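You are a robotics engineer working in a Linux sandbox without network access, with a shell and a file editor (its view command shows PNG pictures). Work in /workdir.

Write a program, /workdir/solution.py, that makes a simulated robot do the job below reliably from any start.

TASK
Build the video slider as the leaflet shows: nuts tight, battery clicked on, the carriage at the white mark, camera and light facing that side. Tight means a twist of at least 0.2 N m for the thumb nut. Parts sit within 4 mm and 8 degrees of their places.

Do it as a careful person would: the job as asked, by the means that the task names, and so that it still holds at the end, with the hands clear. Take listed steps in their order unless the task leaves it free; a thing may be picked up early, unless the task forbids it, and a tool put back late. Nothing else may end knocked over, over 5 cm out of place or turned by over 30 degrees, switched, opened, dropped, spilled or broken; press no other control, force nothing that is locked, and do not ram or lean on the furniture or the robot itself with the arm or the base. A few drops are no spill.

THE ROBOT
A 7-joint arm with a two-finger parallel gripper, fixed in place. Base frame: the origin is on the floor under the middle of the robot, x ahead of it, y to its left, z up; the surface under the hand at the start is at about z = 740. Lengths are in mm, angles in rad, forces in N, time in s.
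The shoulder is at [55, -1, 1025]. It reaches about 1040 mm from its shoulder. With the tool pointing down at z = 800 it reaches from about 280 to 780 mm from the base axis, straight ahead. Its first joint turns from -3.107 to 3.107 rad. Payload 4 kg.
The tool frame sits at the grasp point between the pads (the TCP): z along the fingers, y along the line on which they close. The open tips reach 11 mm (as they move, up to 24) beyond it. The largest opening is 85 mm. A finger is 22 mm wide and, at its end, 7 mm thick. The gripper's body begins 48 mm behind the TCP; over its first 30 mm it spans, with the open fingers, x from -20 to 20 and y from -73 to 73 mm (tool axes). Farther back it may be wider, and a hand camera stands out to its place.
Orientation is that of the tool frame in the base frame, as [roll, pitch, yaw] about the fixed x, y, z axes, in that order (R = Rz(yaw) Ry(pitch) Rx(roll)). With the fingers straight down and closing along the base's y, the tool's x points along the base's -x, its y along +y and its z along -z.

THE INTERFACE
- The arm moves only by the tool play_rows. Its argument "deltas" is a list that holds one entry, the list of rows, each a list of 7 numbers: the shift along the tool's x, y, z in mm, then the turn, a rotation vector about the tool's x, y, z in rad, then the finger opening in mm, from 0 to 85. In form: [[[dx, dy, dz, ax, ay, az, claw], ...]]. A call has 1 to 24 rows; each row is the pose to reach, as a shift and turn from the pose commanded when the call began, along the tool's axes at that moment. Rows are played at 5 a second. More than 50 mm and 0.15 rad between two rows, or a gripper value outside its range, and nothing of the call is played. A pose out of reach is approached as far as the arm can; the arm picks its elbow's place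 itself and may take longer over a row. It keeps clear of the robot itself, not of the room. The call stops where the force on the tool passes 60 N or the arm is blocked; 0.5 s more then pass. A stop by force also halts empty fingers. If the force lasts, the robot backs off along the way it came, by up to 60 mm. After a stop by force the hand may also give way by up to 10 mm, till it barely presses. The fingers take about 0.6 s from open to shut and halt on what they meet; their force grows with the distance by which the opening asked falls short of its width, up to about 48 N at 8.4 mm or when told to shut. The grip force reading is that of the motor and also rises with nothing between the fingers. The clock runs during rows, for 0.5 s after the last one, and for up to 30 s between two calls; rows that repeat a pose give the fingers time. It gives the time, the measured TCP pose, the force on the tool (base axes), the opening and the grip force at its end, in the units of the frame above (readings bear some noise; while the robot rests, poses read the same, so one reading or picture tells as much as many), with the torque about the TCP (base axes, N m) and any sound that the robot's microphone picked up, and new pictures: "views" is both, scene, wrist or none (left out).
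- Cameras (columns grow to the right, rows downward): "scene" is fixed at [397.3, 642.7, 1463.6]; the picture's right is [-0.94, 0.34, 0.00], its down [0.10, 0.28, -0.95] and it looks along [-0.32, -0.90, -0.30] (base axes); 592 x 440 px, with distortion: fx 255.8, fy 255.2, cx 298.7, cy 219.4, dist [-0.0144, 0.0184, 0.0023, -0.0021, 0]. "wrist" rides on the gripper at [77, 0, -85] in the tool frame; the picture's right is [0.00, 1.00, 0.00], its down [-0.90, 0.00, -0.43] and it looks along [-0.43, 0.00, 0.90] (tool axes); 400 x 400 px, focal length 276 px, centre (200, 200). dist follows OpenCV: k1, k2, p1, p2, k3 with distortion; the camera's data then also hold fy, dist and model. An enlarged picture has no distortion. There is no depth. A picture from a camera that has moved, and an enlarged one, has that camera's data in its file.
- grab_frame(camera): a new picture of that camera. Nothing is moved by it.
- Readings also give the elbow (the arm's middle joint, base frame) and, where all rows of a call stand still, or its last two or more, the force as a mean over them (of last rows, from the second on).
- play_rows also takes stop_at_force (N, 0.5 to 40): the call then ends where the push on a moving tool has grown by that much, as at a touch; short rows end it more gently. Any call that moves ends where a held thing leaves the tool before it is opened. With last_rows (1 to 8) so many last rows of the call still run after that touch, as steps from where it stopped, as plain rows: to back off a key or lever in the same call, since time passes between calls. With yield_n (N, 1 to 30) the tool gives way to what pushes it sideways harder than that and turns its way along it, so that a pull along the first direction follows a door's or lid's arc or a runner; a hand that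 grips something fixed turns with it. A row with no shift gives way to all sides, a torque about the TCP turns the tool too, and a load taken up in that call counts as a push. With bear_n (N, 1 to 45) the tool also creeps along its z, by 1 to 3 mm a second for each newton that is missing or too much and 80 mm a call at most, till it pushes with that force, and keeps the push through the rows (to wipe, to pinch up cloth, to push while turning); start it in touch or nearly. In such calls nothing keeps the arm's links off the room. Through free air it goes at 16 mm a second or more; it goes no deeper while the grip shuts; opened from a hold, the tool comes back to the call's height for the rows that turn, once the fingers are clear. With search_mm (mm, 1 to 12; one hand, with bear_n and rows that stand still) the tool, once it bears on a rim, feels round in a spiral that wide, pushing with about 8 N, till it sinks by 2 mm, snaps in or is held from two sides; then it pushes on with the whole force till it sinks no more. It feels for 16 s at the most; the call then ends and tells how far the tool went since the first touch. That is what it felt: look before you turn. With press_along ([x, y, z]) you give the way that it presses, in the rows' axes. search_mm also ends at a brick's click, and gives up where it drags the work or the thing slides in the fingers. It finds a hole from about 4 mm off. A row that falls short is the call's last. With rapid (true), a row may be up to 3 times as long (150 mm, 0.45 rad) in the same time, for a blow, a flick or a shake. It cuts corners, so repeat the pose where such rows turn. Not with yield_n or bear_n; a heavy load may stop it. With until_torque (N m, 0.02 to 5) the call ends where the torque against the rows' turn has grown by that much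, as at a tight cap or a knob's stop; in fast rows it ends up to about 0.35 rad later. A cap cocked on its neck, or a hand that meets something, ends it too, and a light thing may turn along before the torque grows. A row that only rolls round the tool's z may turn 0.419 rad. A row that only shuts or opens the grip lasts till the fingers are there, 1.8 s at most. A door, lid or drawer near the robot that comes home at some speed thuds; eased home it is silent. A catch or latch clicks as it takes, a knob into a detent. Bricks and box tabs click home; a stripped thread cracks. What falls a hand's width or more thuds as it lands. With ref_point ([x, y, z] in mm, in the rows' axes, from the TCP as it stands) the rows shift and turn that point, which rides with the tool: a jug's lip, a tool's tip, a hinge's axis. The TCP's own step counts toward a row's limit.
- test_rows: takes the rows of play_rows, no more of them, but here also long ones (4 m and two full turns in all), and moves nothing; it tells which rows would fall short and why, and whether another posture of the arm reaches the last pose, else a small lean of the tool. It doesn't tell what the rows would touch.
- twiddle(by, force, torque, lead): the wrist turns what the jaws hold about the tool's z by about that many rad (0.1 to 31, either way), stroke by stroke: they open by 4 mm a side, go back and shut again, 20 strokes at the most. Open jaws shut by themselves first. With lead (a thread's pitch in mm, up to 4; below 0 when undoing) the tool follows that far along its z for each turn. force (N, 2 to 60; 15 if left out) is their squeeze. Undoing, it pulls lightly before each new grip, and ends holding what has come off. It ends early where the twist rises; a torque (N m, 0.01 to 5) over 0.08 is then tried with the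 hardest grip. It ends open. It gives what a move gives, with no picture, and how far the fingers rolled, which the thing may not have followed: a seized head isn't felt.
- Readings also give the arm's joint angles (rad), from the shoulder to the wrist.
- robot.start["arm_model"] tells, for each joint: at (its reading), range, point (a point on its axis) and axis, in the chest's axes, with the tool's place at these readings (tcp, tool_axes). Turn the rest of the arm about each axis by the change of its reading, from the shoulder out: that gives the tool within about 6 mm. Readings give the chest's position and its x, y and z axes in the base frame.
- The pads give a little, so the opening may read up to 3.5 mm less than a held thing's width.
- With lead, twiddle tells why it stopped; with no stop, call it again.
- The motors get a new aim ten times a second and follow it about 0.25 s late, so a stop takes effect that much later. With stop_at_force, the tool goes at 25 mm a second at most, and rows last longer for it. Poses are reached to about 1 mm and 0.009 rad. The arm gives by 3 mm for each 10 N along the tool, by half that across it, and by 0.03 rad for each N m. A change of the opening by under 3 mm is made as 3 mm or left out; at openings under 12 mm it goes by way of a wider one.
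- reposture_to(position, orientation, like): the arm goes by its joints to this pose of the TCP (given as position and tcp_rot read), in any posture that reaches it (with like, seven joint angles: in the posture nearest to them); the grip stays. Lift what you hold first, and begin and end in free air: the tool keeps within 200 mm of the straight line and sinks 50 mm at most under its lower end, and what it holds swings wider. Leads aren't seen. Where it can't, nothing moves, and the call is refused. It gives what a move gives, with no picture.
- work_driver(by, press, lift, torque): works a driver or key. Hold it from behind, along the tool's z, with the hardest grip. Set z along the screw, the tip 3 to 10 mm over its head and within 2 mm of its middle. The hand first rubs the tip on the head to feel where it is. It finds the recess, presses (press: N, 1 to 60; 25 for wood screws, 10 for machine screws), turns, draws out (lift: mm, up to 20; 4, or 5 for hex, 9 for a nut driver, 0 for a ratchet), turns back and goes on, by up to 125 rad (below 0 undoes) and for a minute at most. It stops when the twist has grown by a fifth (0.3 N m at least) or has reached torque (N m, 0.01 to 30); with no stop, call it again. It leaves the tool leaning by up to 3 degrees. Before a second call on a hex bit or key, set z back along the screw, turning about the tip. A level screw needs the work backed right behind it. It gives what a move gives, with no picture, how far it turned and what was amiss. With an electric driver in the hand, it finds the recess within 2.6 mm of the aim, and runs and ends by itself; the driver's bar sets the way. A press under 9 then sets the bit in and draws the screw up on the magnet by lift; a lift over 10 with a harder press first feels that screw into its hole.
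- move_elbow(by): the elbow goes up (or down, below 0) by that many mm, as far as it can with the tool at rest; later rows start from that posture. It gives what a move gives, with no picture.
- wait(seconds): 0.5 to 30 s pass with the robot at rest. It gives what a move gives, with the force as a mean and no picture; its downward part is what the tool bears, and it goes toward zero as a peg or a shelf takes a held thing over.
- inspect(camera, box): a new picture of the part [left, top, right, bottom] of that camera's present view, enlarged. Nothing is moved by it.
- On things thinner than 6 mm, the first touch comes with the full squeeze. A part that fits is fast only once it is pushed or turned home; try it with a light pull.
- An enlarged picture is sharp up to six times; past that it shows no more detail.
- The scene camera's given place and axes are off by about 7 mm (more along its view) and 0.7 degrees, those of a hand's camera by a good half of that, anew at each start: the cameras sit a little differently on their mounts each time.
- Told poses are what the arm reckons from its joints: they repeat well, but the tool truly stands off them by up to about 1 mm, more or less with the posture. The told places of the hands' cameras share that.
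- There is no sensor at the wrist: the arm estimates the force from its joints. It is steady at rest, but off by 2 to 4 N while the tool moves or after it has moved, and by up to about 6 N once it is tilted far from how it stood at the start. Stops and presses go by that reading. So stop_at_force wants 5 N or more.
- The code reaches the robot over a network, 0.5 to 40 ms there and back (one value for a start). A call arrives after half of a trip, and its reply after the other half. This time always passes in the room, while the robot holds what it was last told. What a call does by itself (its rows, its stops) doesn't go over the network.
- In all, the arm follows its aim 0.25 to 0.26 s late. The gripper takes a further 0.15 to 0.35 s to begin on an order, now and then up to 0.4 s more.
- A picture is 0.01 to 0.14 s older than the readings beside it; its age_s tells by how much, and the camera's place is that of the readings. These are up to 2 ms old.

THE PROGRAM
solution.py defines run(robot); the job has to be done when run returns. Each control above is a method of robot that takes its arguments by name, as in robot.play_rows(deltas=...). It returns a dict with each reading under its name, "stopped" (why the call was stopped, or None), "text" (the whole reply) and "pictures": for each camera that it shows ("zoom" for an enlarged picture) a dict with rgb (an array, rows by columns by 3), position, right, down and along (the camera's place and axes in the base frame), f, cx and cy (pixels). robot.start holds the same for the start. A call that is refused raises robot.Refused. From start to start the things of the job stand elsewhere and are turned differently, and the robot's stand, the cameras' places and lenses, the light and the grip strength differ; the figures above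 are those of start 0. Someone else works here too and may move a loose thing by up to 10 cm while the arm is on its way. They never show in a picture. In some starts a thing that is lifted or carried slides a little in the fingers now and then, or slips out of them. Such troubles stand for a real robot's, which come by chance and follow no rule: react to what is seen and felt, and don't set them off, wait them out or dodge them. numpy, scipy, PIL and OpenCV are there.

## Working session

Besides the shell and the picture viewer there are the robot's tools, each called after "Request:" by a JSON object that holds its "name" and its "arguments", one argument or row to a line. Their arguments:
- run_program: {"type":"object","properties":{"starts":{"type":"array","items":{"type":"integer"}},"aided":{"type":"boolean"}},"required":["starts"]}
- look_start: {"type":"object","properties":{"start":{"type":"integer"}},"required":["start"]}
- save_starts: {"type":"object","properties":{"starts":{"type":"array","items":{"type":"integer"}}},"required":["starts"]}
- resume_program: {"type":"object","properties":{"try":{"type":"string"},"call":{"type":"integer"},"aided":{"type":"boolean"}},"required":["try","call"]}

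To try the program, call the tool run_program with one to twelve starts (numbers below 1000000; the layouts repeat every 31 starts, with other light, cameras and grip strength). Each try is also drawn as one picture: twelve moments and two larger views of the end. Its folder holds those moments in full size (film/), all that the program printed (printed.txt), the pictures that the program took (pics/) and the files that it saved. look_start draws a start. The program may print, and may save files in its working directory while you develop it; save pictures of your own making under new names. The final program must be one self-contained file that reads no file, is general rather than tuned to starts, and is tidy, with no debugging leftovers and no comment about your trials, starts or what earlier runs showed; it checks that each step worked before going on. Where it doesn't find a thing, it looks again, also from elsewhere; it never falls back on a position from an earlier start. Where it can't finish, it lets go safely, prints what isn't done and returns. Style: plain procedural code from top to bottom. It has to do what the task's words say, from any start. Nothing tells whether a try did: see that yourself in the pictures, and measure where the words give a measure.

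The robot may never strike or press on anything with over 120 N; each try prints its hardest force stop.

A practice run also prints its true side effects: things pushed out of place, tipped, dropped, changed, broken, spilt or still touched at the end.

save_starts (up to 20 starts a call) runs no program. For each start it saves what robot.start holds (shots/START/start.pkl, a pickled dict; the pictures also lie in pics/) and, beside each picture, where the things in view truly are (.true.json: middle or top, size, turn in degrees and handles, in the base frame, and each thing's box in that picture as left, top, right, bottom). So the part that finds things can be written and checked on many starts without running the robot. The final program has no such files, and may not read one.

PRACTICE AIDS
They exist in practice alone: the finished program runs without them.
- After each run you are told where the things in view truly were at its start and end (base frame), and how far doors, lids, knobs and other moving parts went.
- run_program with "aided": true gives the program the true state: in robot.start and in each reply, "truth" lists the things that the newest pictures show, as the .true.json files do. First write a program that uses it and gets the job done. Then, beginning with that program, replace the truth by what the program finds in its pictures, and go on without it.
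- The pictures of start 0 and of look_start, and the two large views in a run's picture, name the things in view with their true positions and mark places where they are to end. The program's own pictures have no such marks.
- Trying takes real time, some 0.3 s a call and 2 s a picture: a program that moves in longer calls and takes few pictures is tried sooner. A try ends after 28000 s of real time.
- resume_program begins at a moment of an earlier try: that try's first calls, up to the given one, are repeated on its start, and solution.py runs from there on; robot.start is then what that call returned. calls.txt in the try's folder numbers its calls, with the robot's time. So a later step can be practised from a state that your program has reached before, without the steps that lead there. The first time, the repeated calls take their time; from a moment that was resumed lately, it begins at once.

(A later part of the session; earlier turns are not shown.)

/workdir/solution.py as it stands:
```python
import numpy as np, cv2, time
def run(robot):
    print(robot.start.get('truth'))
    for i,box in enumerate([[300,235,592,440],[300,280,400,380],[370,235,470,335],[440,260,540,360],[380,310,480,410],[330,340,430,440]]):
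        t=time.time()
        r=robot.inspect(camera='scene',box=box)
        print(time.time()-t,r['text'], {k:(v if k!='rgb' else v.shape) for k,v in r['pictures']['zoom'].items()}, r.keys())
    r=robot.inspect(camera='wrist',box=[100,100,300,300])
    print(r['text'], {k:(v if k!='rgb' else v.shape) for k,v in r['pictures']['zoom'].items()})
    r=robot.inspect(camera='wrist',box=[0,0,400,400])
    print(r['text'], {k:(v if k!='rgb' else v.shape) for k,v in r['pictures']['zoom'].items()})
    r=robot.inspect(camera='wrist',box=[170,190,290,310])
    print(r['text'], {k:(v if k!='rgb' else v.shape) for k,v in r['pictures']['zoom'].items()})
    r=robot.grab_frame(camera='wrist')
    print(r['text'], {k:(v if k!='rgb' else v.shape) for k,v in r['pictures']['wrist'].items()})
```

View /workdir/runs/002_start4/film.png

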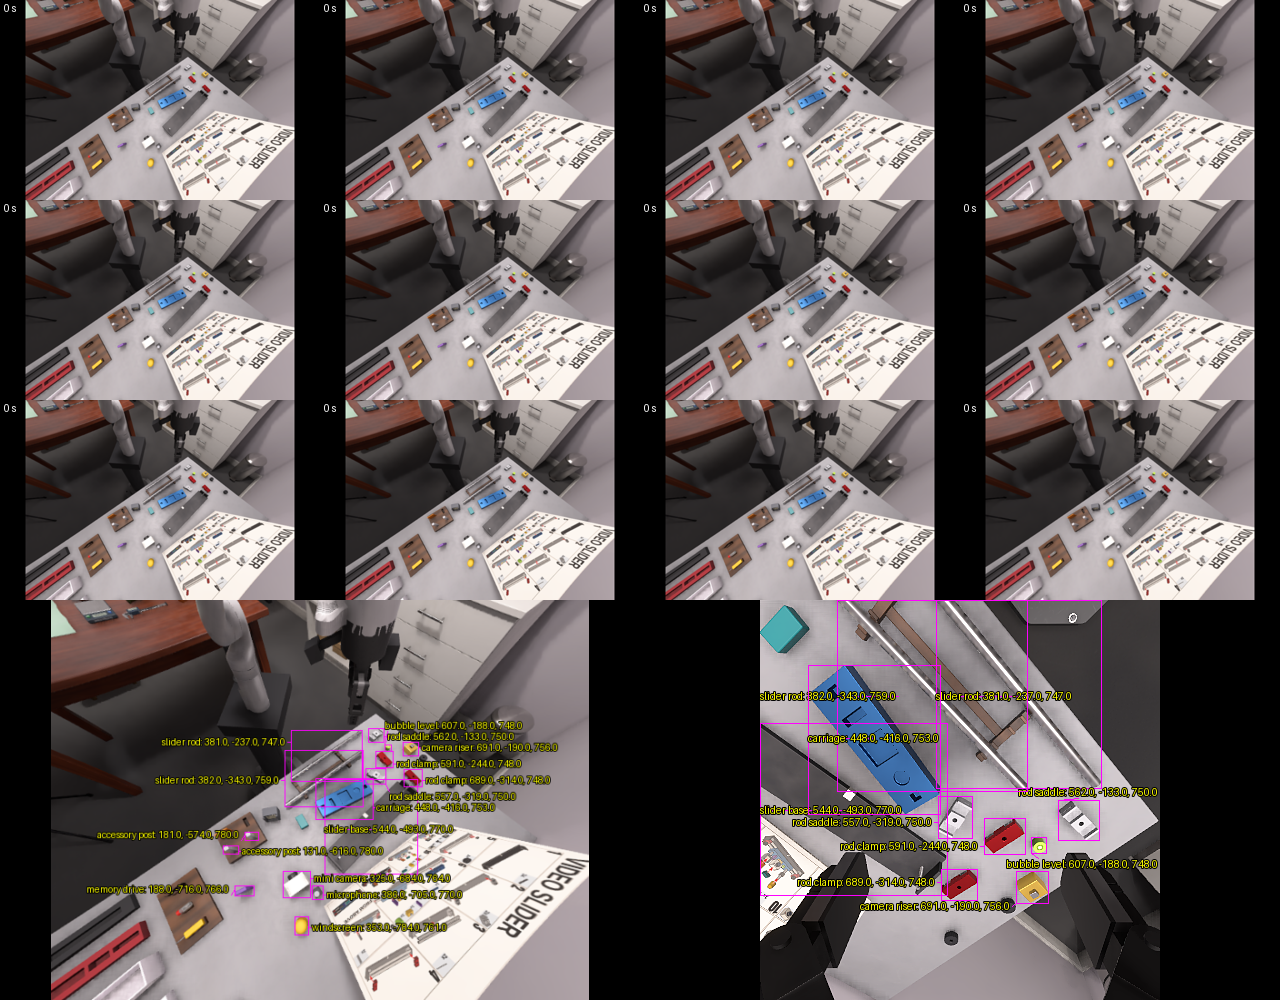

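```bash
cd /workdir; python3 -c "
import cv2,numpy as np
ims=[cv2.imread(f'runs/002_start4/pics/00{i}_zoom.png') for i in range(1,7)]
ims=[cv2.rotate(i,cv2.ROTATE_180) for i in ims]
cv2.imwrite('tmp/a.png',np.vstack([np.hstack(ims[:3]),np.hstack(ims[3:])]))"
```

```text
(no output)
```

View /workdir/tmp/a.png

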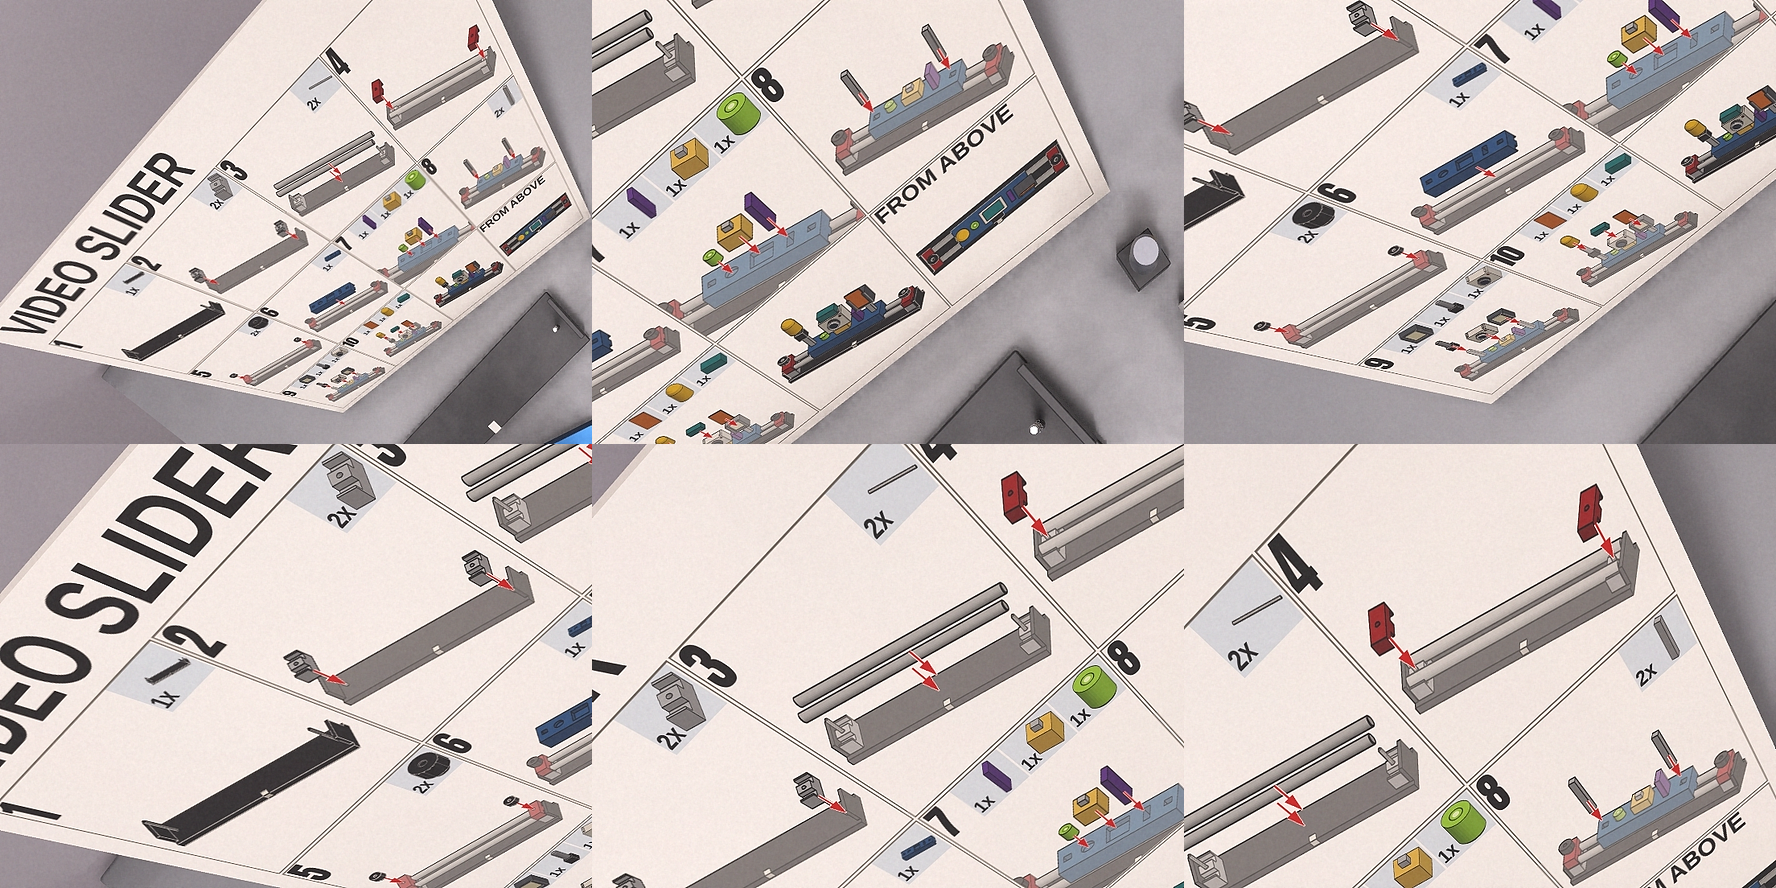

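```bash
cd /workdir; cat > tmp/m.py <<'E'
import pickle,numpy as np,cv2,json
S=np.array([60,0])
rows={}
img=np.full((1000,1400,3),255,np.uint8)
cols={}
for i in range(20):
    d=pickle.load(open(f'shots/{i}/start.pkl','rb'))
    t=json.load(open(f'shots/{i}/pics/000_scene.true.json'))['things']
    b=[x for x in t if x['name']=='slider base'][0]
    a=np.arctan2(b['centre'][1],b['centre'][0]); a=np.round(a/(np.pi/4))*np.pi/4
    R=np.array([[np.cos(a),np.sin(a)],[-np.sin(a),np.cos(a)]])
    print(i,d['joint angles'],d['pictures']['wrist']['f'],[x['centre'][2] for x in t if x['name']=='slider rod'],'base',(R@b['centre'][:2]).round(),(b['yaw']-np.degrees(a))%360, 'carr',[(x['yaw']-np.degrees(a))%360 for x in t if x['name']=='carriage'])
    for x in t:
        rows.setdefault(x['name'],[]).append((np.hypot(*(np.array(x['centre'][:2])-S)),tuple(x['size']),x['tilt'],x['foot_top_z'][0]))
        p=R@x['centre'][:2]
        c=cols.setdefault(x['name'],tuple(int(v) for v in np.random.RandomState(len(cols)+3).randint(0,220,3)))
        q=(int(500-p[1]),int(1000-p[0]))
        cv2.putText(img,x['name'].split()[-1][:4],q,0,0.45,c,1)
for k,v in rows.items(): print(k,int(min(x[0] for x in v)),int(max(x[0] for x in v)),set(x[1:] for x in v))
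cv2.imwrite('tmp/a.png',img)
E
python3 tmp/m.py
```

```text
0 [-1.475, 0.361, 0.026, 1.435, -0.009, 1.347, -1.639] 275.5 [759.0, 759.0] base [641.  46.] 268.0 carr [np.float64(265.0)]
1 [0.393, 0.464, -0.318, 1.227, 0.14, 1.471, 2.449] 275.5 [759.0, 759.0] base [612. -26.] 88.0 carr [np.float64(278.0)]
2 [-1.293, 0.337, 0.003, 1.531, -0.002, 1.274, -1.845] 275.5 [747.0, 759.0] base [649.  13.] 272.0 carr [np.float64(278.0)]
3 [-1.429, 0.34, 0.042, 1.625, -0.016, 1.178, -1.667] 275.5 [747.0, 759.0] base [593.  44.] 269.0 carr [np.float64(270.0)]
4 [-0.473, 0.443, 0.344, 1.367, -0.147, 1.356, -2.325] 275.5 [747.0, 759.0] base [733.  36.] 273.0 carr [np.float64(257.0)]
5 [-1.251, 0.239, 0.009, 1.613, -0.002, 1.29, -1.88] 275.5 [759.0, 759.0] base [696.  10.] 273.0 carr [np.float64(272.0)]
6 [-1.346, 0.326, 0.021, 1.45, -0.009, 1.361, -1.775] 275.5 [759.0, 747.0] base [612. -78.] 271.0 carr [np.float64(274.0)]
7 [-1.625, 0.382, 0.007, 1.578, -0.002, 1.182, -1.51] 275.5 [759.0, 759.0] base [695.  25.] 270.0 carr [np.float64(276.0)]
8 [-0.166, 0.499, 0.538, 1.431, -0.258, 1.281, -2.419] 275.5 [759.0, 747.0] base [695. -25.] 270.0 carr [np.float64(98.0)]
9 [-1.58, 0.349, 0.012, 1.559, -0.005, 1.236, -1.55] 275.5 [759.0, 759.0] base [661.  73.] 268.0 carr [np.float64(267.0)]
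10 [0.098, 0.248, 0.55, 1.55, -0.131, 1.381, -2.677] 275.5 [759.0, 759.0] base [637.   2.] 271.0 carr [np.float64(270.0)]
11 [0.243, 0.503, 0.728, 1.414, -0.335, 1.349, -2.646] 275.5 [759.0, 759.0] base [655.  39.] 270.0 carr [np.float64(269.0)]
12 [-1.021, 0.325, 0.002, 1.686, 0.0, 1.131, -2.117] 275.5 [759.0, 759.0] base [595. 125.] 270.0 carr [np.float64(263.0)]
13 [-1.456, 0.387, 0.398, 1.391, -0.148, 1.391, -1.288] 275.5 [759.0, 759.0] base [635.  24.] 94.0 carr [np.float64(257.0)]
14 [-0.84, 0.253, -0.005, 1.431, 0.002, 1.459, -2.307] 275.5 [759.0, 759.0] base [641.  31.] 271.0 carr [np.float64(265.0)]
15 [-1.876, 0.195, 0.061, 1.538, -0.012, 1.408, -1.204] 275.5 [759.0, 759.0] base [649. -58.] 271.0 carr [np.float64(268.0)]
16 [-0.984, 0.293, 0.012, 1.559, -0.003, 1.288, -2.145] 275.5 [759.0, 759.0] base [706.  11.] 262.0 carr [np.float64(274.0)]
17 [0.881, 0.6, 1.623, 1.485, -0.604, 1.67, -2.457] 275.5 [747.0, 759.0] base [645.  75.] 270.0 carr [np.float64(272.0)]
18 [-0.771, 0.661, -1.59, 1.463, 0.663, 1.665, 2.393] 275.5 [759.0, 759.0] base [ 588. -218.] 267.0 carr [np.float64(278.0)]
19 [0.168, 0.325, 0.531, 1.379, -0.164, 1.48, -2.786] 275.5 [759.0, 759.0] base [641.  66.] 266.0 carr [np.float64(270.0)]
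slider base 550 690 {((356.0, 80.0, 60.0), 0, 740.0)}
rod saddle 326 726 {((24.0, 59.0, 20.0), 0, 740.0)}
slider rod 285 725 {((342.0, 15.0, 15.0), 126, 737.0), ((342.0, 15.0, 15.0), 0, 740.0), ((342.0, 15.0, 15.0), 0, 752.0)}
rod clamp 271 806 {((24.0, 59.0, 16.0), 0, 740.0)}
carriage 448 568 {((190.0, 59.0, 26.0), 0, 740.0)}
bubble level 395 790 {((20.0, 20.0, 16.0), 0, 740.0)}
camera riser 357 879 {((36.0, 36.0, 32.0), 0, 740.0)}
mini camera 528 752 {((58.0, 49.0, 48.0), 0, 740.0)}
accessory post 437 629 {((12.0, 12.0, 70.0), 0, 745.0)}
memory drive 347 787 {((10.0, 30.0, 52.0), 0, 740.0)}
microphone 537 893 {((22.0, 22.0, 60.0), 0, 740.0)}
windscreen 567 841 {((32.0, 31.0, 43.0), 0, 740.0)}
cube light 636 636 {((46.0, 33.0, 44.0), 0, 740.0)}
```

View /workdir/tmp/a.png

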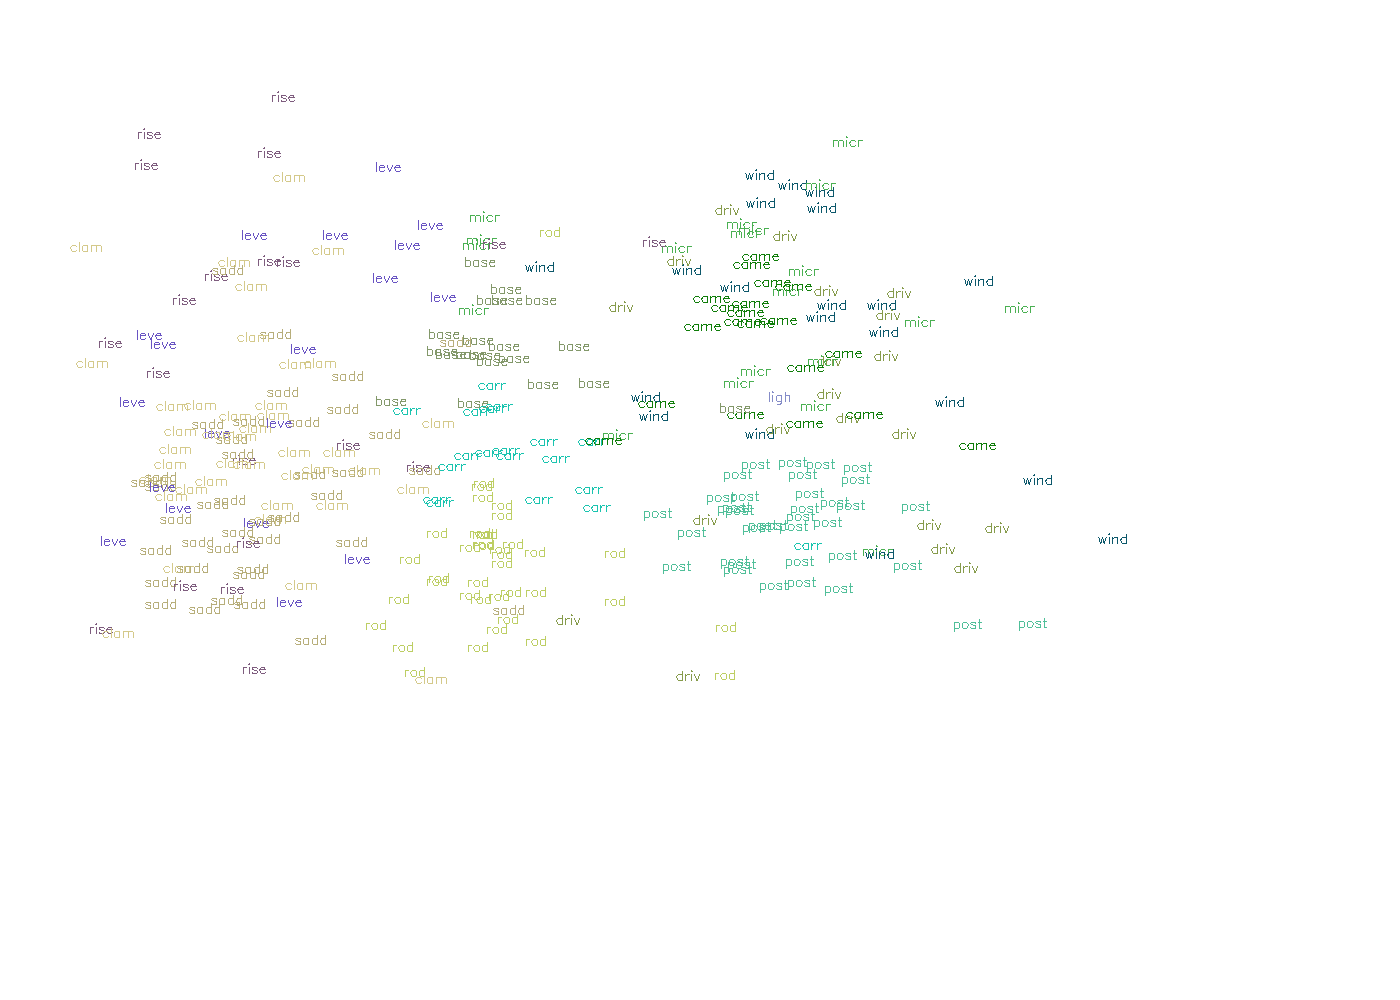

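```bash
cd /workdir; mkdir -p dev; cat > dev/xlib.py <<'E'
import numpy as np, cv2, time, pickle
from scipy.spatial.transform import Rotation as Rot
from types import SimpleNamespace
S=SimpleNamespace()
def pose(R,p):
    T=np.eye(4);T[:3,:3]=R;T[:3,3]=p;return T
def rz(a): return Rot.from_rotvec([0,0,a]).as_matrix()
def ry(a): return Rot.from_rotvec([0,a,0]).as_matrix()
def rx(a): return Rot.from_rotvec([a,0,0]).as_matrix()
def down(yaw,lean=0): # tool x toward yaw; lean>0 : fingers point toward +x side
    return rz(yaw)@rx(np.pi)@ry(lean)
def note(r):
    S.r=r; S.T=pose(Rot.from_euler('xyz',r['tcp_rot']).as_matrix(),r['position']); S.q=np.array(r['joint angles'])
def init(robot):
    S.robot=robot; note(robot.start); S.cmd=S.T.copy(); S.claw=85; S.pics=[]
def brief(r): return {k:v for k,v in r.items() if k not in('text','pictures','truth','elbow','chest position','chest axes','arm_model')}
def go(T,claw=None,step=40,turn=0.14,hold=0,**kw):
    if claw is not None: S.claw=claw
    D=np.linalg.inv(S.cmd)@T; w=Rot.from_matrix(D[:3,:3]).as_rotvec()
    n=int(max(1,np.ceil(np.linalg.norm(D[:3,3])/step),np.ceil(np.linalg.norm(w)/turn)))
    P=[S.cmd@pose(Rot.from_rotvec(w*k/n).as_matrix(),D[:3,3]*k/n) for k in range(1,n+1)]
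    P+=[P[-1]]*hold
    while P:
        c,P=P[:24],P[24:]
        rows=[]
        for X in c:
            D=np.linalg.inv(S.cmd)@X
            rows.append([float(v) for v in (*D[:3,3],*Rot.from_matrix(D[:3,:3]).as_rotvec(),S.claw)])
        r=S.robot.play_rows(deltas=[rows],**kw); note(r); S.cmd=c[-1]
        if r['stopped']: print('STOP',r['text']); S.cmd=S.T.copy(); break
    e=np.linalg.inv(T)@S.T
    print('go t',r['time'],T[:3,3].round(1),'err',(S.T[:3,3]-T[:3,3]).round(2),Rot.from_matrix(e[:3,:3]).as_rotvec().round(4),'F',r['wrist_force'],'op',r['opening'],'q',S.q)
    return r
def shot(box=None,tag=''):
    if box is None: p=S.robot.grab_frame(camera='wrist')['pictures']['wrist']
    else: p=S.robot.inspect(camera='wrist',box=[int(v) for v in box])['pictures']['zoom']
    p['T']=S.T.copy(); p['tag']=tag; p['q']=S.q; S.pics.append(p); return p
def proj(p,X):
    d=np.asarray(X)-p['position']; z=d@p['along']
    return np.stack([p['cx']+p['f']*(d@p['right'])/z,p['cy']+p['f']*(d@p['down'])/z],-1)
CAM=np.array([77,0,-85.]); AL=np.array([-0.43,0,0.903])
def view(target,yaw,lean,dist):
    R=down(yaw,lean); return pose(R,np.array(target)-R@(CAM+AL*dist))
def save(): pickle.dump(S.pics,open('pics.pkl','wb'))
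E
cat dev/xlib.py > solution.py; cat >> solution.py <<'E'
def run(robot):
    init(robot)
    a=-np.pi/4
    out=np.array([np.cos(a),np.sin(a),0]); left=np.array([-np.sin(a),np.cos(a),0])
    tgt=out*900+left*0+[0,0,860]
    r=go(view(tgt,a+np.pi+0.0,-0.5,430)); print(r['text'])
    shot()
    for y in range(60,300,80):
        for x in range(40,360,80):
            shot([x,y,x+80,y+80])
    save()
E
```

```text
(no output)
```

Request:
{"name": "run_program", "arguments": {
  "starts": [4],
  "aided": true
}}

```text
start 4: the program ran to its end; ended at 2 s after 14 calls; force stops 0; side effects: none; picture: runs/003_start4/film.png
truly, at the start (base frame, mm): slider base middle [544.0, -493.0, 770.0], turned -132.0 degrees; rod saddle middle [557.0, -319.0, 750.0], turned -121.0 degrees; slider rod middle [381.0, -237.0, 747.0], turned -136.0 degrees; rod clamp middle [591.0, -244.0, 748.0], turned 39.0 degrees; rod saddle middle [562.0, -133.0, 750.0], turned -44.0 degrees; slider rod middle [382.0, -343.0, 759.0], turned -136.0 degrees; rod clamp middle [689.0, -314.0, 748.0], turned -141.0 degrees; carriage middle [448.0, -416.0, 753.0], turned -148.0 degrees; bubble level middle [607.0, -188.0, 748.0], turned -161.0 degrees; camera riser middle [691.0, -190.0, 756.0], turned -50.0 degrees; mini camera middle [325.0, -684.0, 764.0], turned -142.0 degrees; accessory post middle [181.0, -574.0, 780.0], turned -140.0 degrees; accessory post middle [131.0, -616.0, 780.0], turned -140.0 degrees; memory drive middle [188.0, -716.0, 766.0], turned -58.0 degrees; microphone middle [386.0, -705.0, 770.0], turned 132.0 degrees; windscreen middle [353.0, -784.0, 761.0], turned -167.0 degrees
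truly, at the end (base frame, mm): slider base middle [544.0, -493.0, 770.0], turned -132.0 degrees; rod saddle middle [557.0, -319.0, 750.0], turned -121.0 degrees; slider rod middle [381.0, -237.0, 747.0], turned -136.0 degrees; rod clamp middle [591.0, -244.0, 748.0], turned 39.0 degrees; rod saddle middle [562.0, -133.0, 750.0], turned -44.0 degrees; slider rod middle [382.0, -343.0, 759.0], turned -136.0 degrees; rod clamp middle [689.0, -314.0, 748.0], turned -141.0 degrees; carriage middle [448.0, -416.0, 753.0], turned -148.0 degrees; bubble level middle [607.0, -188.0, 748.0], turned -161.0 degrees; camera riser middle [691.0, -190.0, 756.0], turned -50.0 degrees; mini camera middle [325.0, -684.0, 764.0], turned -142.0 degrees; accessory post middle [181.0, -574.0, 780.0], turned -140.0 degrees; accessory post middle [131.0, -616.0, 780.0], turned -140.0 degrees; memory drive middle [188.0, -716.0, 766.0], turned -58.0 degrees; microphone middle [386.0, -705.0, 770.0], turned 132.0 degrees; windscreen middle [353.0, -784.0, 761.0], turned -167.0 degrees
go t 1.9 [ 466.6 -466.6 1074.4] err [-0.52  0.02 -0.53] [0.0019 0.006  0.0028] F [-0.9, -1.4, -1.4] op 85.2 q [-0.534  0.424  0.532  1.395 -0.38   0.909 -2.791]
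time: 1.9
position: [466.1, -466.6, 1073.9]
tcp_rot: [3.142, 0.494, 2.353]
wrist_force: [-0.9, -1.4, -1.4]
torque: [0.22, -0.12, 0.14]
opening: 85.2
gripper_force: 0.1
joint angles: [-0.534, 0.424, 0.532, 1.395, -0.38, 0.909, -2.791]
elbow: [207.9, -94.9, 1407.1]
joints allow a turn about the tool's z of: [0.698, -6.283]
chest position: [0.0, 0.0, 1024.8]
chest axes: [[1.0, 0.0, 0.0], [0.0, 1.0, 0.0], [0.0, 0.0, 1.0]]
```

```bash
cd /workdir; ls runs/003_start4; cat > dev/mont.py <<'E'
import sys,cv2,numpy as np,glob
# usage: mont.py run cols scale idx...   (idx like 3 or 3-9; picture numbers)
run=glob.glob(f'runs/{int(sys.argv[1]):03d}_*')[0]; cols=int(sys.argv[2]); sc=float(sys.argv[3])
fs=sorted(glob.glob(run+'/pics/*.png'),key=lambda f:int(f.split('/')[-1].split('_')[0])); idx=[]
for a in sys.argv[4:]:
    a=a.split('-'); idx+=list(range(int(a[0]),int(a[-1])+1))
ims=[]
for f in fs:
    n=int(f.split('/')[-1].split('_')[0])
    if n in idx or not idx:
        im=cv2.resize(cv2.imread(f),(int(400*sc),int(400*sc)),interpolation=cv2.INTER_AREA if sc<1 else cv2.INTER_CUBIC); cv2.putText(im,str(n),(2,12),0,0.45,(0,255,255),1); ims.append(im)
while len(ims)%cols: ims.append(ims[0]*0)
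cv2.imwrite('tmp/a.png',np.vstack([np.hstack(ims[i:i+cols]) for i in range(0,len(ims),cols)]))
E
ls runs/003_start4/pics | grep png | tr '\n' ' '; python3 dev/mont.py 3 4 1 2-13
```

```text
calls.txt
film
film.png
pics
pics.pkl
printed.txt
solution.py
000_scene.png 000_wrist.png 002_wrist.png 003_zoom.png 004_zoom.png 005_zoom.png 006_zoom.png 007_zoom.png 008_zoom.png 009_zoom.png 010_zoom.png 011_zoom.png 012_zoom.png 013_zoom.png 014_zoom.png 
```

View /workdir/tmp/a.png

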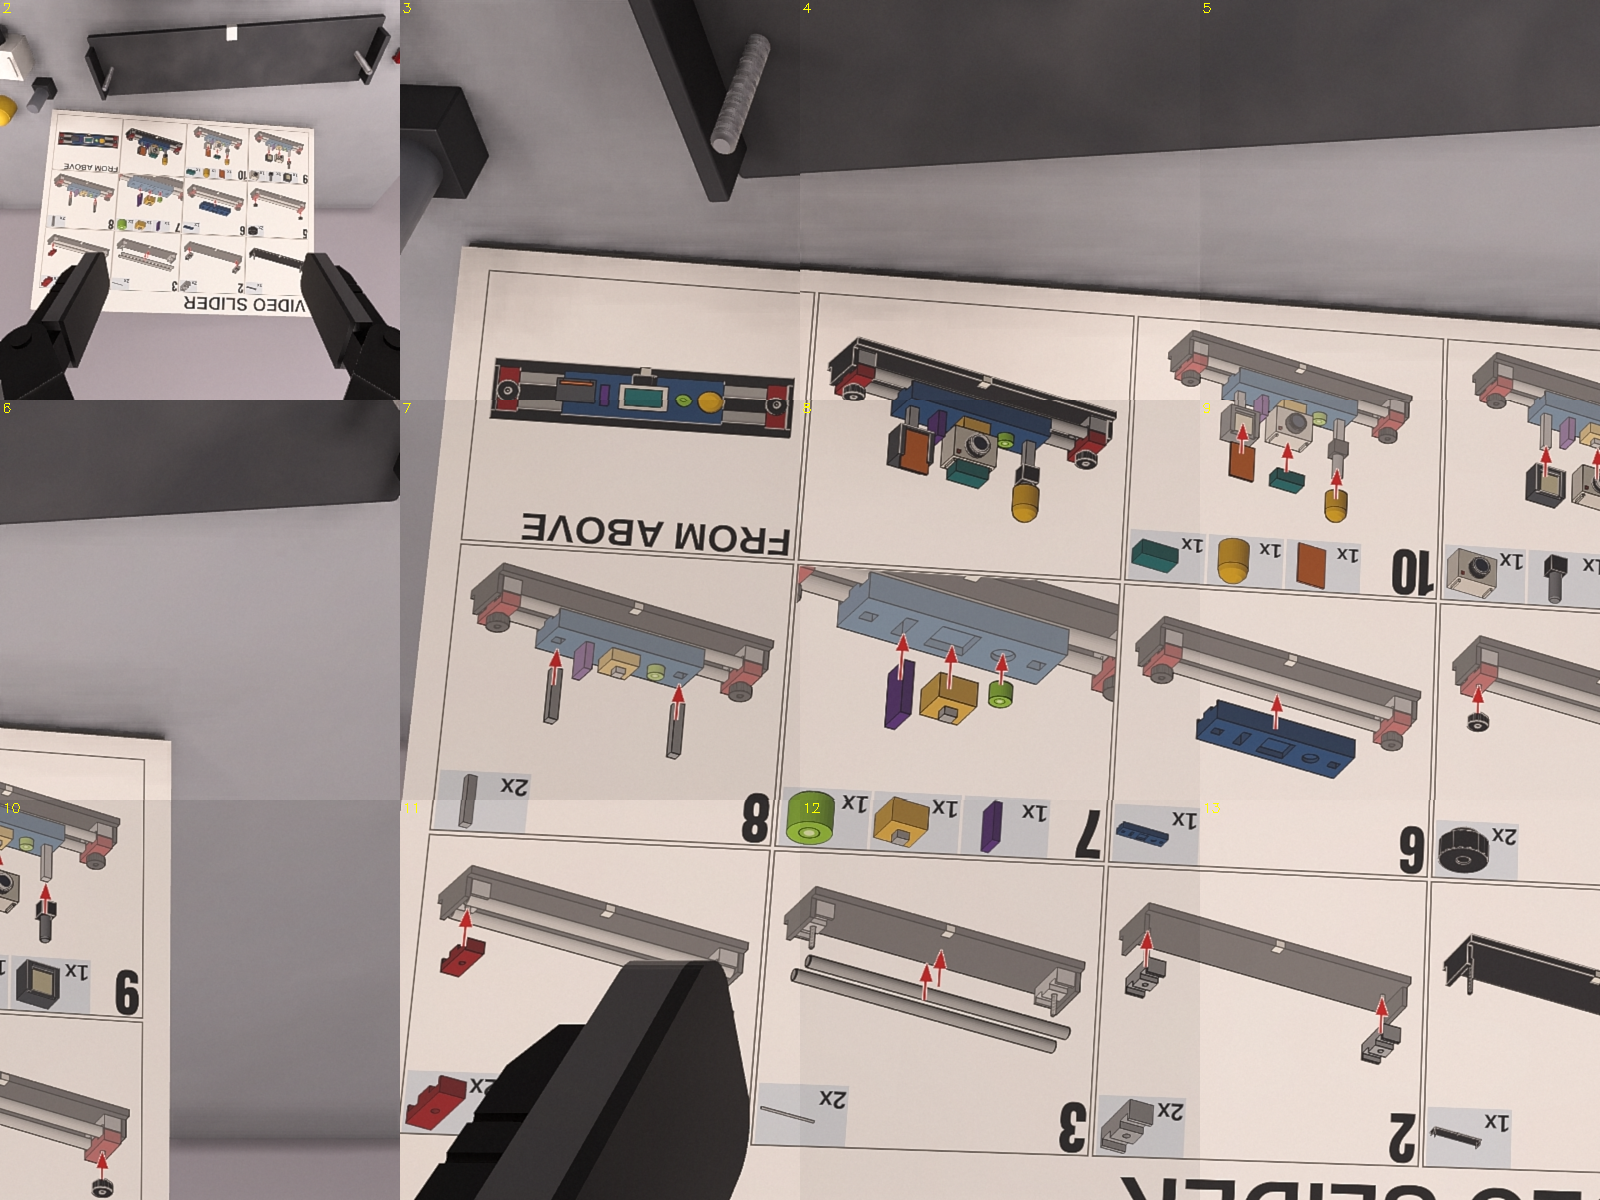

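```bash
cd /workdir; cat >> dev/xlib.py <<'E'
def wrap(a): return (a+np.pi)%(2*np.pi)-np.pi
def split(T):
    R=T[:3,:3]; z=R[:,2]; ax=np.cross([0,0,-1],z); s=np.linalg.norm(ax)
    tilt=ax/max(s,1e-9)*np.arctan2(s,-z[2]); R0=Rot.from_rotvec(-tilt).as_matrix()@R
    w=T[:3,3]-310*z; az=np.arctan2(w[1],w[0]-60)
    return tilt,np.arctan2(R0[1,0],R0[0,0]),az
def play(P,claw=None,**kw):
    if claw is not None: S.claw=claw
    T=P[-1]
    while P:
        c,P=P[:24],P[24:]
        rows=[]
        for X in c:
            D=np.linalg.inv(S.cmd)@X
            rows.append([float(v) for v in (*D[:3,3],*Rot.from_matrix(D[:3,:3]).as_rotvec(),S.claw)])
        r=S.robot.play_rows(deltas=[rows],**kw); note(r); S.cmd=c[-1]
        if r['stopped']: print('STOP',r['text']); S.cmd=S.T.copy(); break
    e=np.linalg.inv(T)@S.T
    print('go t',r['time'],T[:3,3].round(1),'err',(S.T[:3,3]-T[:3,3]).round(2),Rot.from_matrix(e[:3,:3]).as_rotvec().round(4),'F',r['wrist_force'],'op',r['opening'],'q',S.q)
    return r
def fly(T,claw=None,hold=2):
    t0,y0,a0=split(S.cmd); t1,y1,a1=split(T)
    y0=a0+S.q[6]+wrap(y0-a0-S.q[6]); y1=a1+wrap(y1-a1)
    n=int(max(1,np.ceil(np.linalg.norm(T[:3,3]-S.cmd[:3,3])/40),np.ceil((abs(y1-y0)+np.linalg.norm(t1-t0))/0.14)))
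    P=[pose(Rot.from_rotvec(t0+(t1-t0)*k/n).as_matrix()@down(y0+(y1-y0)*k/n),S.cmd[:3,3]+(T[:3,3]-S.cmd[:3,3])*k/n) for k in range(1,n+1)]
    return play(P+[P[-1]]*hold,claw)
def zoomat(X,rad,tag=''):
    R=S.T[:3,:3]; d=R.T@(np.array(X)-S.T[:3,3])-CAM; z=d@AL
    u=200+275.5*d[1]/z; v=200+275.5*(d@[-0.903,0,-0.43])/z; h=min(max(34,275.5*rad/z),200)
    u=np.clip(u,h,400-h); v=np.clip(v,h,400-h); h=int(h); u=int(u); v=int(v)
    return shot([u-h,v-h,u+h,v+h],tag)
E
python3 - <<'E'
import pickle,numpy as np,cv2
p=pickle.load(open('/workdir/shots/4/start.pkl','rb'))['pictures']['scene']
for n,u,v,z in(('light',243,236,762),('batt',276,243,750),('n',410,173,750),('n',440,202,750),('filt',192,255,770),('wind',275,357,761),('riser',395,164,760)):
    x=cv2.undistortPoints(np.array([[[u,v]]],float),np.array([[p['f'],0,p['cx']],[0,p['fy'],p['cy']],[0,0,1]]),p['dist'])[0,0]
    d=p['along']+x[0]*p['right']+x[1]*p['down']; print(n,p['position']+d*(z-p['position'][2])/d[2],p['model'])
E
```

```text
light [ 228.80401007 -499.3835839   762.        ] radial
batt [ 322.92658776 -508.83770121  750.        ] radial
n [ 737.42933121 -233.12294011  750.        ] radial
n [ 817.52730345 -334.4824467   750.        ] radial
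filt [ 104.60275074 -565.57064175  770.        ] radial
wind [ 356.63833377 -778.93225812  761.        ] radial
riser [ 685.68473881 -208.79494781  760.        ] radial
```

```bash
cd /workdir; cat dev/xlib.py > solution.py; cat >> solution.py <<'E'
def run(robot):
    init(robot)
    parts=[('carriage',(448,-416,760),115),('saddle',(557,-319,750),45),('clamp',(591,-244,748),45),('level',(607,-188,748),30),('riser',(691,-190,756),40),('nut',(741,-215,748),35),
      ('endA',(544+107,-493+119,765),60),('mark',(544,-493,750),60),('endB',(544-107,-493-119,765),60),
      ('battery',(323,-497,748),45),('light',(228,-488,762),50),('stand',(140,-565,770),95),('filter',(104,-555,770),45),('post',(181,-574,785),50),('drive',(188,-716,766),45),('camera',(325,-684,764),50),('mic',(386,-705,770),45),('wind',(353,-784,761),40)]
    for i,(n,X,rad) in enumerate(parts):
        az=np.arctan2(X[1],X[0]-60); r=np.hypot(X[1],X[0]-60)
        vs=[(-2.5,-0.3),(-1.5,0.0),(-0.5,0.44),(0.3,0.1),(1.3,-0.1),(2.3,0.1)]
        if i%2: vs=vs[::-1]
        for psi,lean in vs:
            for k in range(12):
                T=view(X,az+psi,lean,260)
                if k: 
                    R=Rot.from_rotvec(-0.06*k*np.array([-np.sin(az),np.cos(az),0])).as_matrix()
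                    T=pose(R@T[:3,:3],X+R@(T[:3,3]-X))
                w=T[:3,3]-310*T[:3,2]
                if np.linalg.norm(w-[60,0,1025])<715: break
            if T[2,3]<890: T[:3,3]-=T[:3,:3]@AL*(890-T[2,3])/-(T[:3,:3]@AL)[2]
            fly(T); shot(tag=n+'_full'); zoomat(X,rad,n)
    save()
E
```

```text
(no output)
```

Request:
{"name": "run_program", "arguments": {
  "starts": [4],
  "aided": true
}}

```text
start 4: the program ran to its end; ended at 285 s after 324 calls; force stops 0; side effects: none; picture: runs/004_start4/film.png
truly, at the start (base frame, mm): slider base middle [544.0, -493.0, 770.0], turned -132.0 degrees; rod saddle middle [557.0, -319.0, 750.0], turned -121.0 degrees; slider rod middle [381.0, -237.0, 747.0], turned -136.0 degrees; rod clamp middle [591.0, -244.0, 748.0], turned 39.0 degrees; rod saddle middle [562.0, -133.0, 750.0], turned -44.0 degrees; slider rod middle [382.0, -343.0, 759.0], turned -136.0 degrees; rod clamp middle [689.0, -314.0, 748.0], turned -141.0 degrees; carriage middle [448.0, -416.0, 753.0], turned -148.0 degrees; bubble level middle [607.0, -188.0, 748.0], turned -161.0 degrees; camera riser middle [691.0, -190.0, 756.0], turned -50.0 degrees; mini camera middle [325.0, -684.0, 764.0], turned -142.0 degrees; accessory post middle [181.0, -574.0, 780.0], turned -140.0 degrees; accessory post middle [131.0, -616.0, 780.0], turned -140.0 degrees; memory drive middle [188.0, -716.0, 766.0], turned -58.0 degrees; microphone middle [386.0, -705.0, 770.0], turned 132.0 degrees; windscreen middle [353.0, -784.0, 761.0], turned -167.0 degrees
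truly, at the end (base frame, mm): slider base middle [544.0, -493.0, 770.0], turned -132.0 degrees; rod saddle middle [557.0, -319.0, 750.0], turned -121.0 degrees; slider rod middle [381.0, -237.0, 747.0], turned -136.0 degrees; rod clamp middle [591.0, -244.0, 748.0], turned 39.0 degrees; rod saddle middle [562.0, -133.0, 750.0], turned -44.0 degrees; slider rod middle [382.0, -343.0, 759.0], turned -136.0 degrees; rod clamp middle [689.0, -314.0, 748.0], turned -141.0 degrees; carriage middle [448.0, -416.0, 753.0], turned -148.0 degrees; bubble level middle [607.0, -188.0, 748.0], turned -161.0 degrees; camera riser middle [691.0, -190.0, 756.0], turned -50.0 degrees; mini camera middle [325.0, -684.0, 764.0], turned -142.0 degrees; accessory post middle [181.0, -574.0, 780.0], turned -140.0 degrees; accessory post middle [131.0, -616.0, 780.0], turned -140.0 degrees; microphone middle [386.0, -705.0, 770.0], turned 132.0 degrees; windscreen middle [353.0, -784.0, 761.0], turned -167.0 degrees; cube light middle [218.0, -496.0, 762.0], turned 16.0 degrees
-0.037  0.672  0.005  1.255  0.302]
go t 249.4 [ 329.2 -652.   914.3] err [-0.6  -0.14  0.96] [0.0008 0.     0.0017] F [-1.1, -1.9, -0.8] op 85.2 q [-0.922  0.815  0.312  1.164  0.026  0.817 -0.621]
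go t 252.4 [ 287.  -682.1  913. ] err [-1.04  0.6   0.9 ] [-0.0001  0.0003 -0.0017] F [-0.2, -1.8, 0.0] op 85.2 q [-1.168  1.061  0.363  0.557 -0.335  1.435 -1.342]
go t 255.2 [ 259.3 -642.9  896.8] err [-0.51  0.56  0.99] [-0.003  -0.      0.0019] F [0.2, -2.9, 1.0] op 85.2 q [-1.178  0.859  0.426  1.11  -0.627  1.1   -2.009]
go t 256.6 [ 317.8 -668.1  902.8] err [-0.33  0.61  0.69] [ 0.0035  0.002  -0.0005] F [-0.5, -2.1, -0.7] op 85.2 q [-1.14   0.963  0.428  0.86  -0.614  1.213 -2.1  ]
go t 259.4 [ 340.6 -689.4  916.1] err [0.25 0.12 1.33] [ 0.0022 -0.0029 -0.    ] F [-1.5, -1.3, 0.6] op 85.2 q [-1.087  1.019  0.368  0.661 -0.358  1.258 -1.318]
go t 262.2 [ 388.2 -672.8  920.3] err [-0.36  0.46  1.26] [ 0.0038 -0.004   0.0039] F [-2.1, -2.4, -1.8] op 85.2 q [-0.888  0.922  0.335  0.922 -0.035  0.955 -0.581]
go t 264.7 [ 387.6 -694.6  923.4] err [ 0.02 -0.04  1.19] [-0.0016  0.0011  0.0035] F [-1.4, -1.2, -0.8] op 85.2 q [-1.136  1.07   0.031  0.515 -0.061  1.281  0.319]
go t 267.3 [ 416.6 -657.4  913. ] err [0.48 0.31 0.92] [-0.0008 -0.0036 -0.0028] F [-1.0, -1.8, 0.2] op 85.2 q [-1.031  1.009 -0.035  0.686  0.173  1.192  1.122]
go t 270.1 [ 378.8 -654.4  915. ] err [-0.26  0.48  1.38] [ 0.0011 -0.0026  0.0014] F [-1.3, -2.0, -0.1] op 85.2 q [-1.23   1.047 -0.305  0.604  0.204  1.333  2.238]
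go t 271.5 [ 343.6 -717.   899.1] err [-0.44  0.65  1.29] [ 0.0013 -0.0002 -0.0048] F [0.0, -1.6, -0.4] op 85.2 q [-1.302  1.086 -0.295  0.599  0.204  1.182  2.255]
go t 274.3 [ 381.2 -723.   899.3] err [0.09 0.72 1.19] [-0.0007 -0.0031 -0.0014] F [-1.2, -2.4, -0.9] op 85.2 q [-1.108  1.051 -0.033  0.675  0.199  1.042  1.096]
go t 276.9 [ 349.  -756.6  912.2] err [-0.65  0.27  0.75] [-0.0031  0.0032  0.0001] F [0.2, -2.2, -1.3] op 85.2 q [-1.215  1.101  0.021  0.522 -0.056  1.119  0.325]
go t 279.4 [ 354.4 -743.6  909.4] err [0.15 0.32 1.53] [0.0029 0.0036 0.0018] F [-0.9, -2.4, -2.1] op 85.2 q [-0.997  1.038  0.326  0.728 -0.035  0.965 -0.602]
go t 282.2 [ 302.8 -748.9  902. ] err [-0.62  0.59  0.85] [-0.0035  0.0038 -0.0043] F [-0.9, -1.5, -0.4] op 85.2 q [-1.173  1.061  0.335  0.646 -0.351  1.112 -1.321]
go t 285.0 [ 284.9 -734.6  890. ] err [-0.43  0.53  0.8 ] [-0.0022  0.0038 -0.0018] F [-1.4, -3.0, 0.4] op 85.2 q [-1.265  1.091  0.374  0.621 -0.595  1.234 -2.166]
```

```bash
cd /workdir; cat > dev/tags.py <<'E'
import sys,pickle,glob,cv2,numpy as np
P=pickle.load(open(glob.glob(f'runs/{int(sys.argv[1]):03d}_*')[0]+'/pics.pkl','rb')); sz=int(sys.argv[3])
rows=[]
for t in sys.argv[4:]:
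    r=[]
    for i,p in enumerate(P):
        if p['tag']==t:
            im=cv2.resize((255*(p['rgb'][...,::-1]/255.)**0.8).astype(np.uint8),(sz,sz),interpolation=cv2.INTER_AREA); cv2.putText(im,str(i),(2,12),0,0.45,(0,255,255),1); r.append(im)
    rows.append(np.hstack(r))
cv2.imwrite(sys.argv[2],np.vstack(rows))
E
python3 dev/tags.py 4 tmp/a.png 320 carriage saddle clamp level riser nut; python3 dev/tags.py 4 tmp/b.png 320 endA mark battery light stand filter; python3 dev/tags.py 4 tmp/c.png 320 post drive camera mic wind
```

```text
(no output)
```

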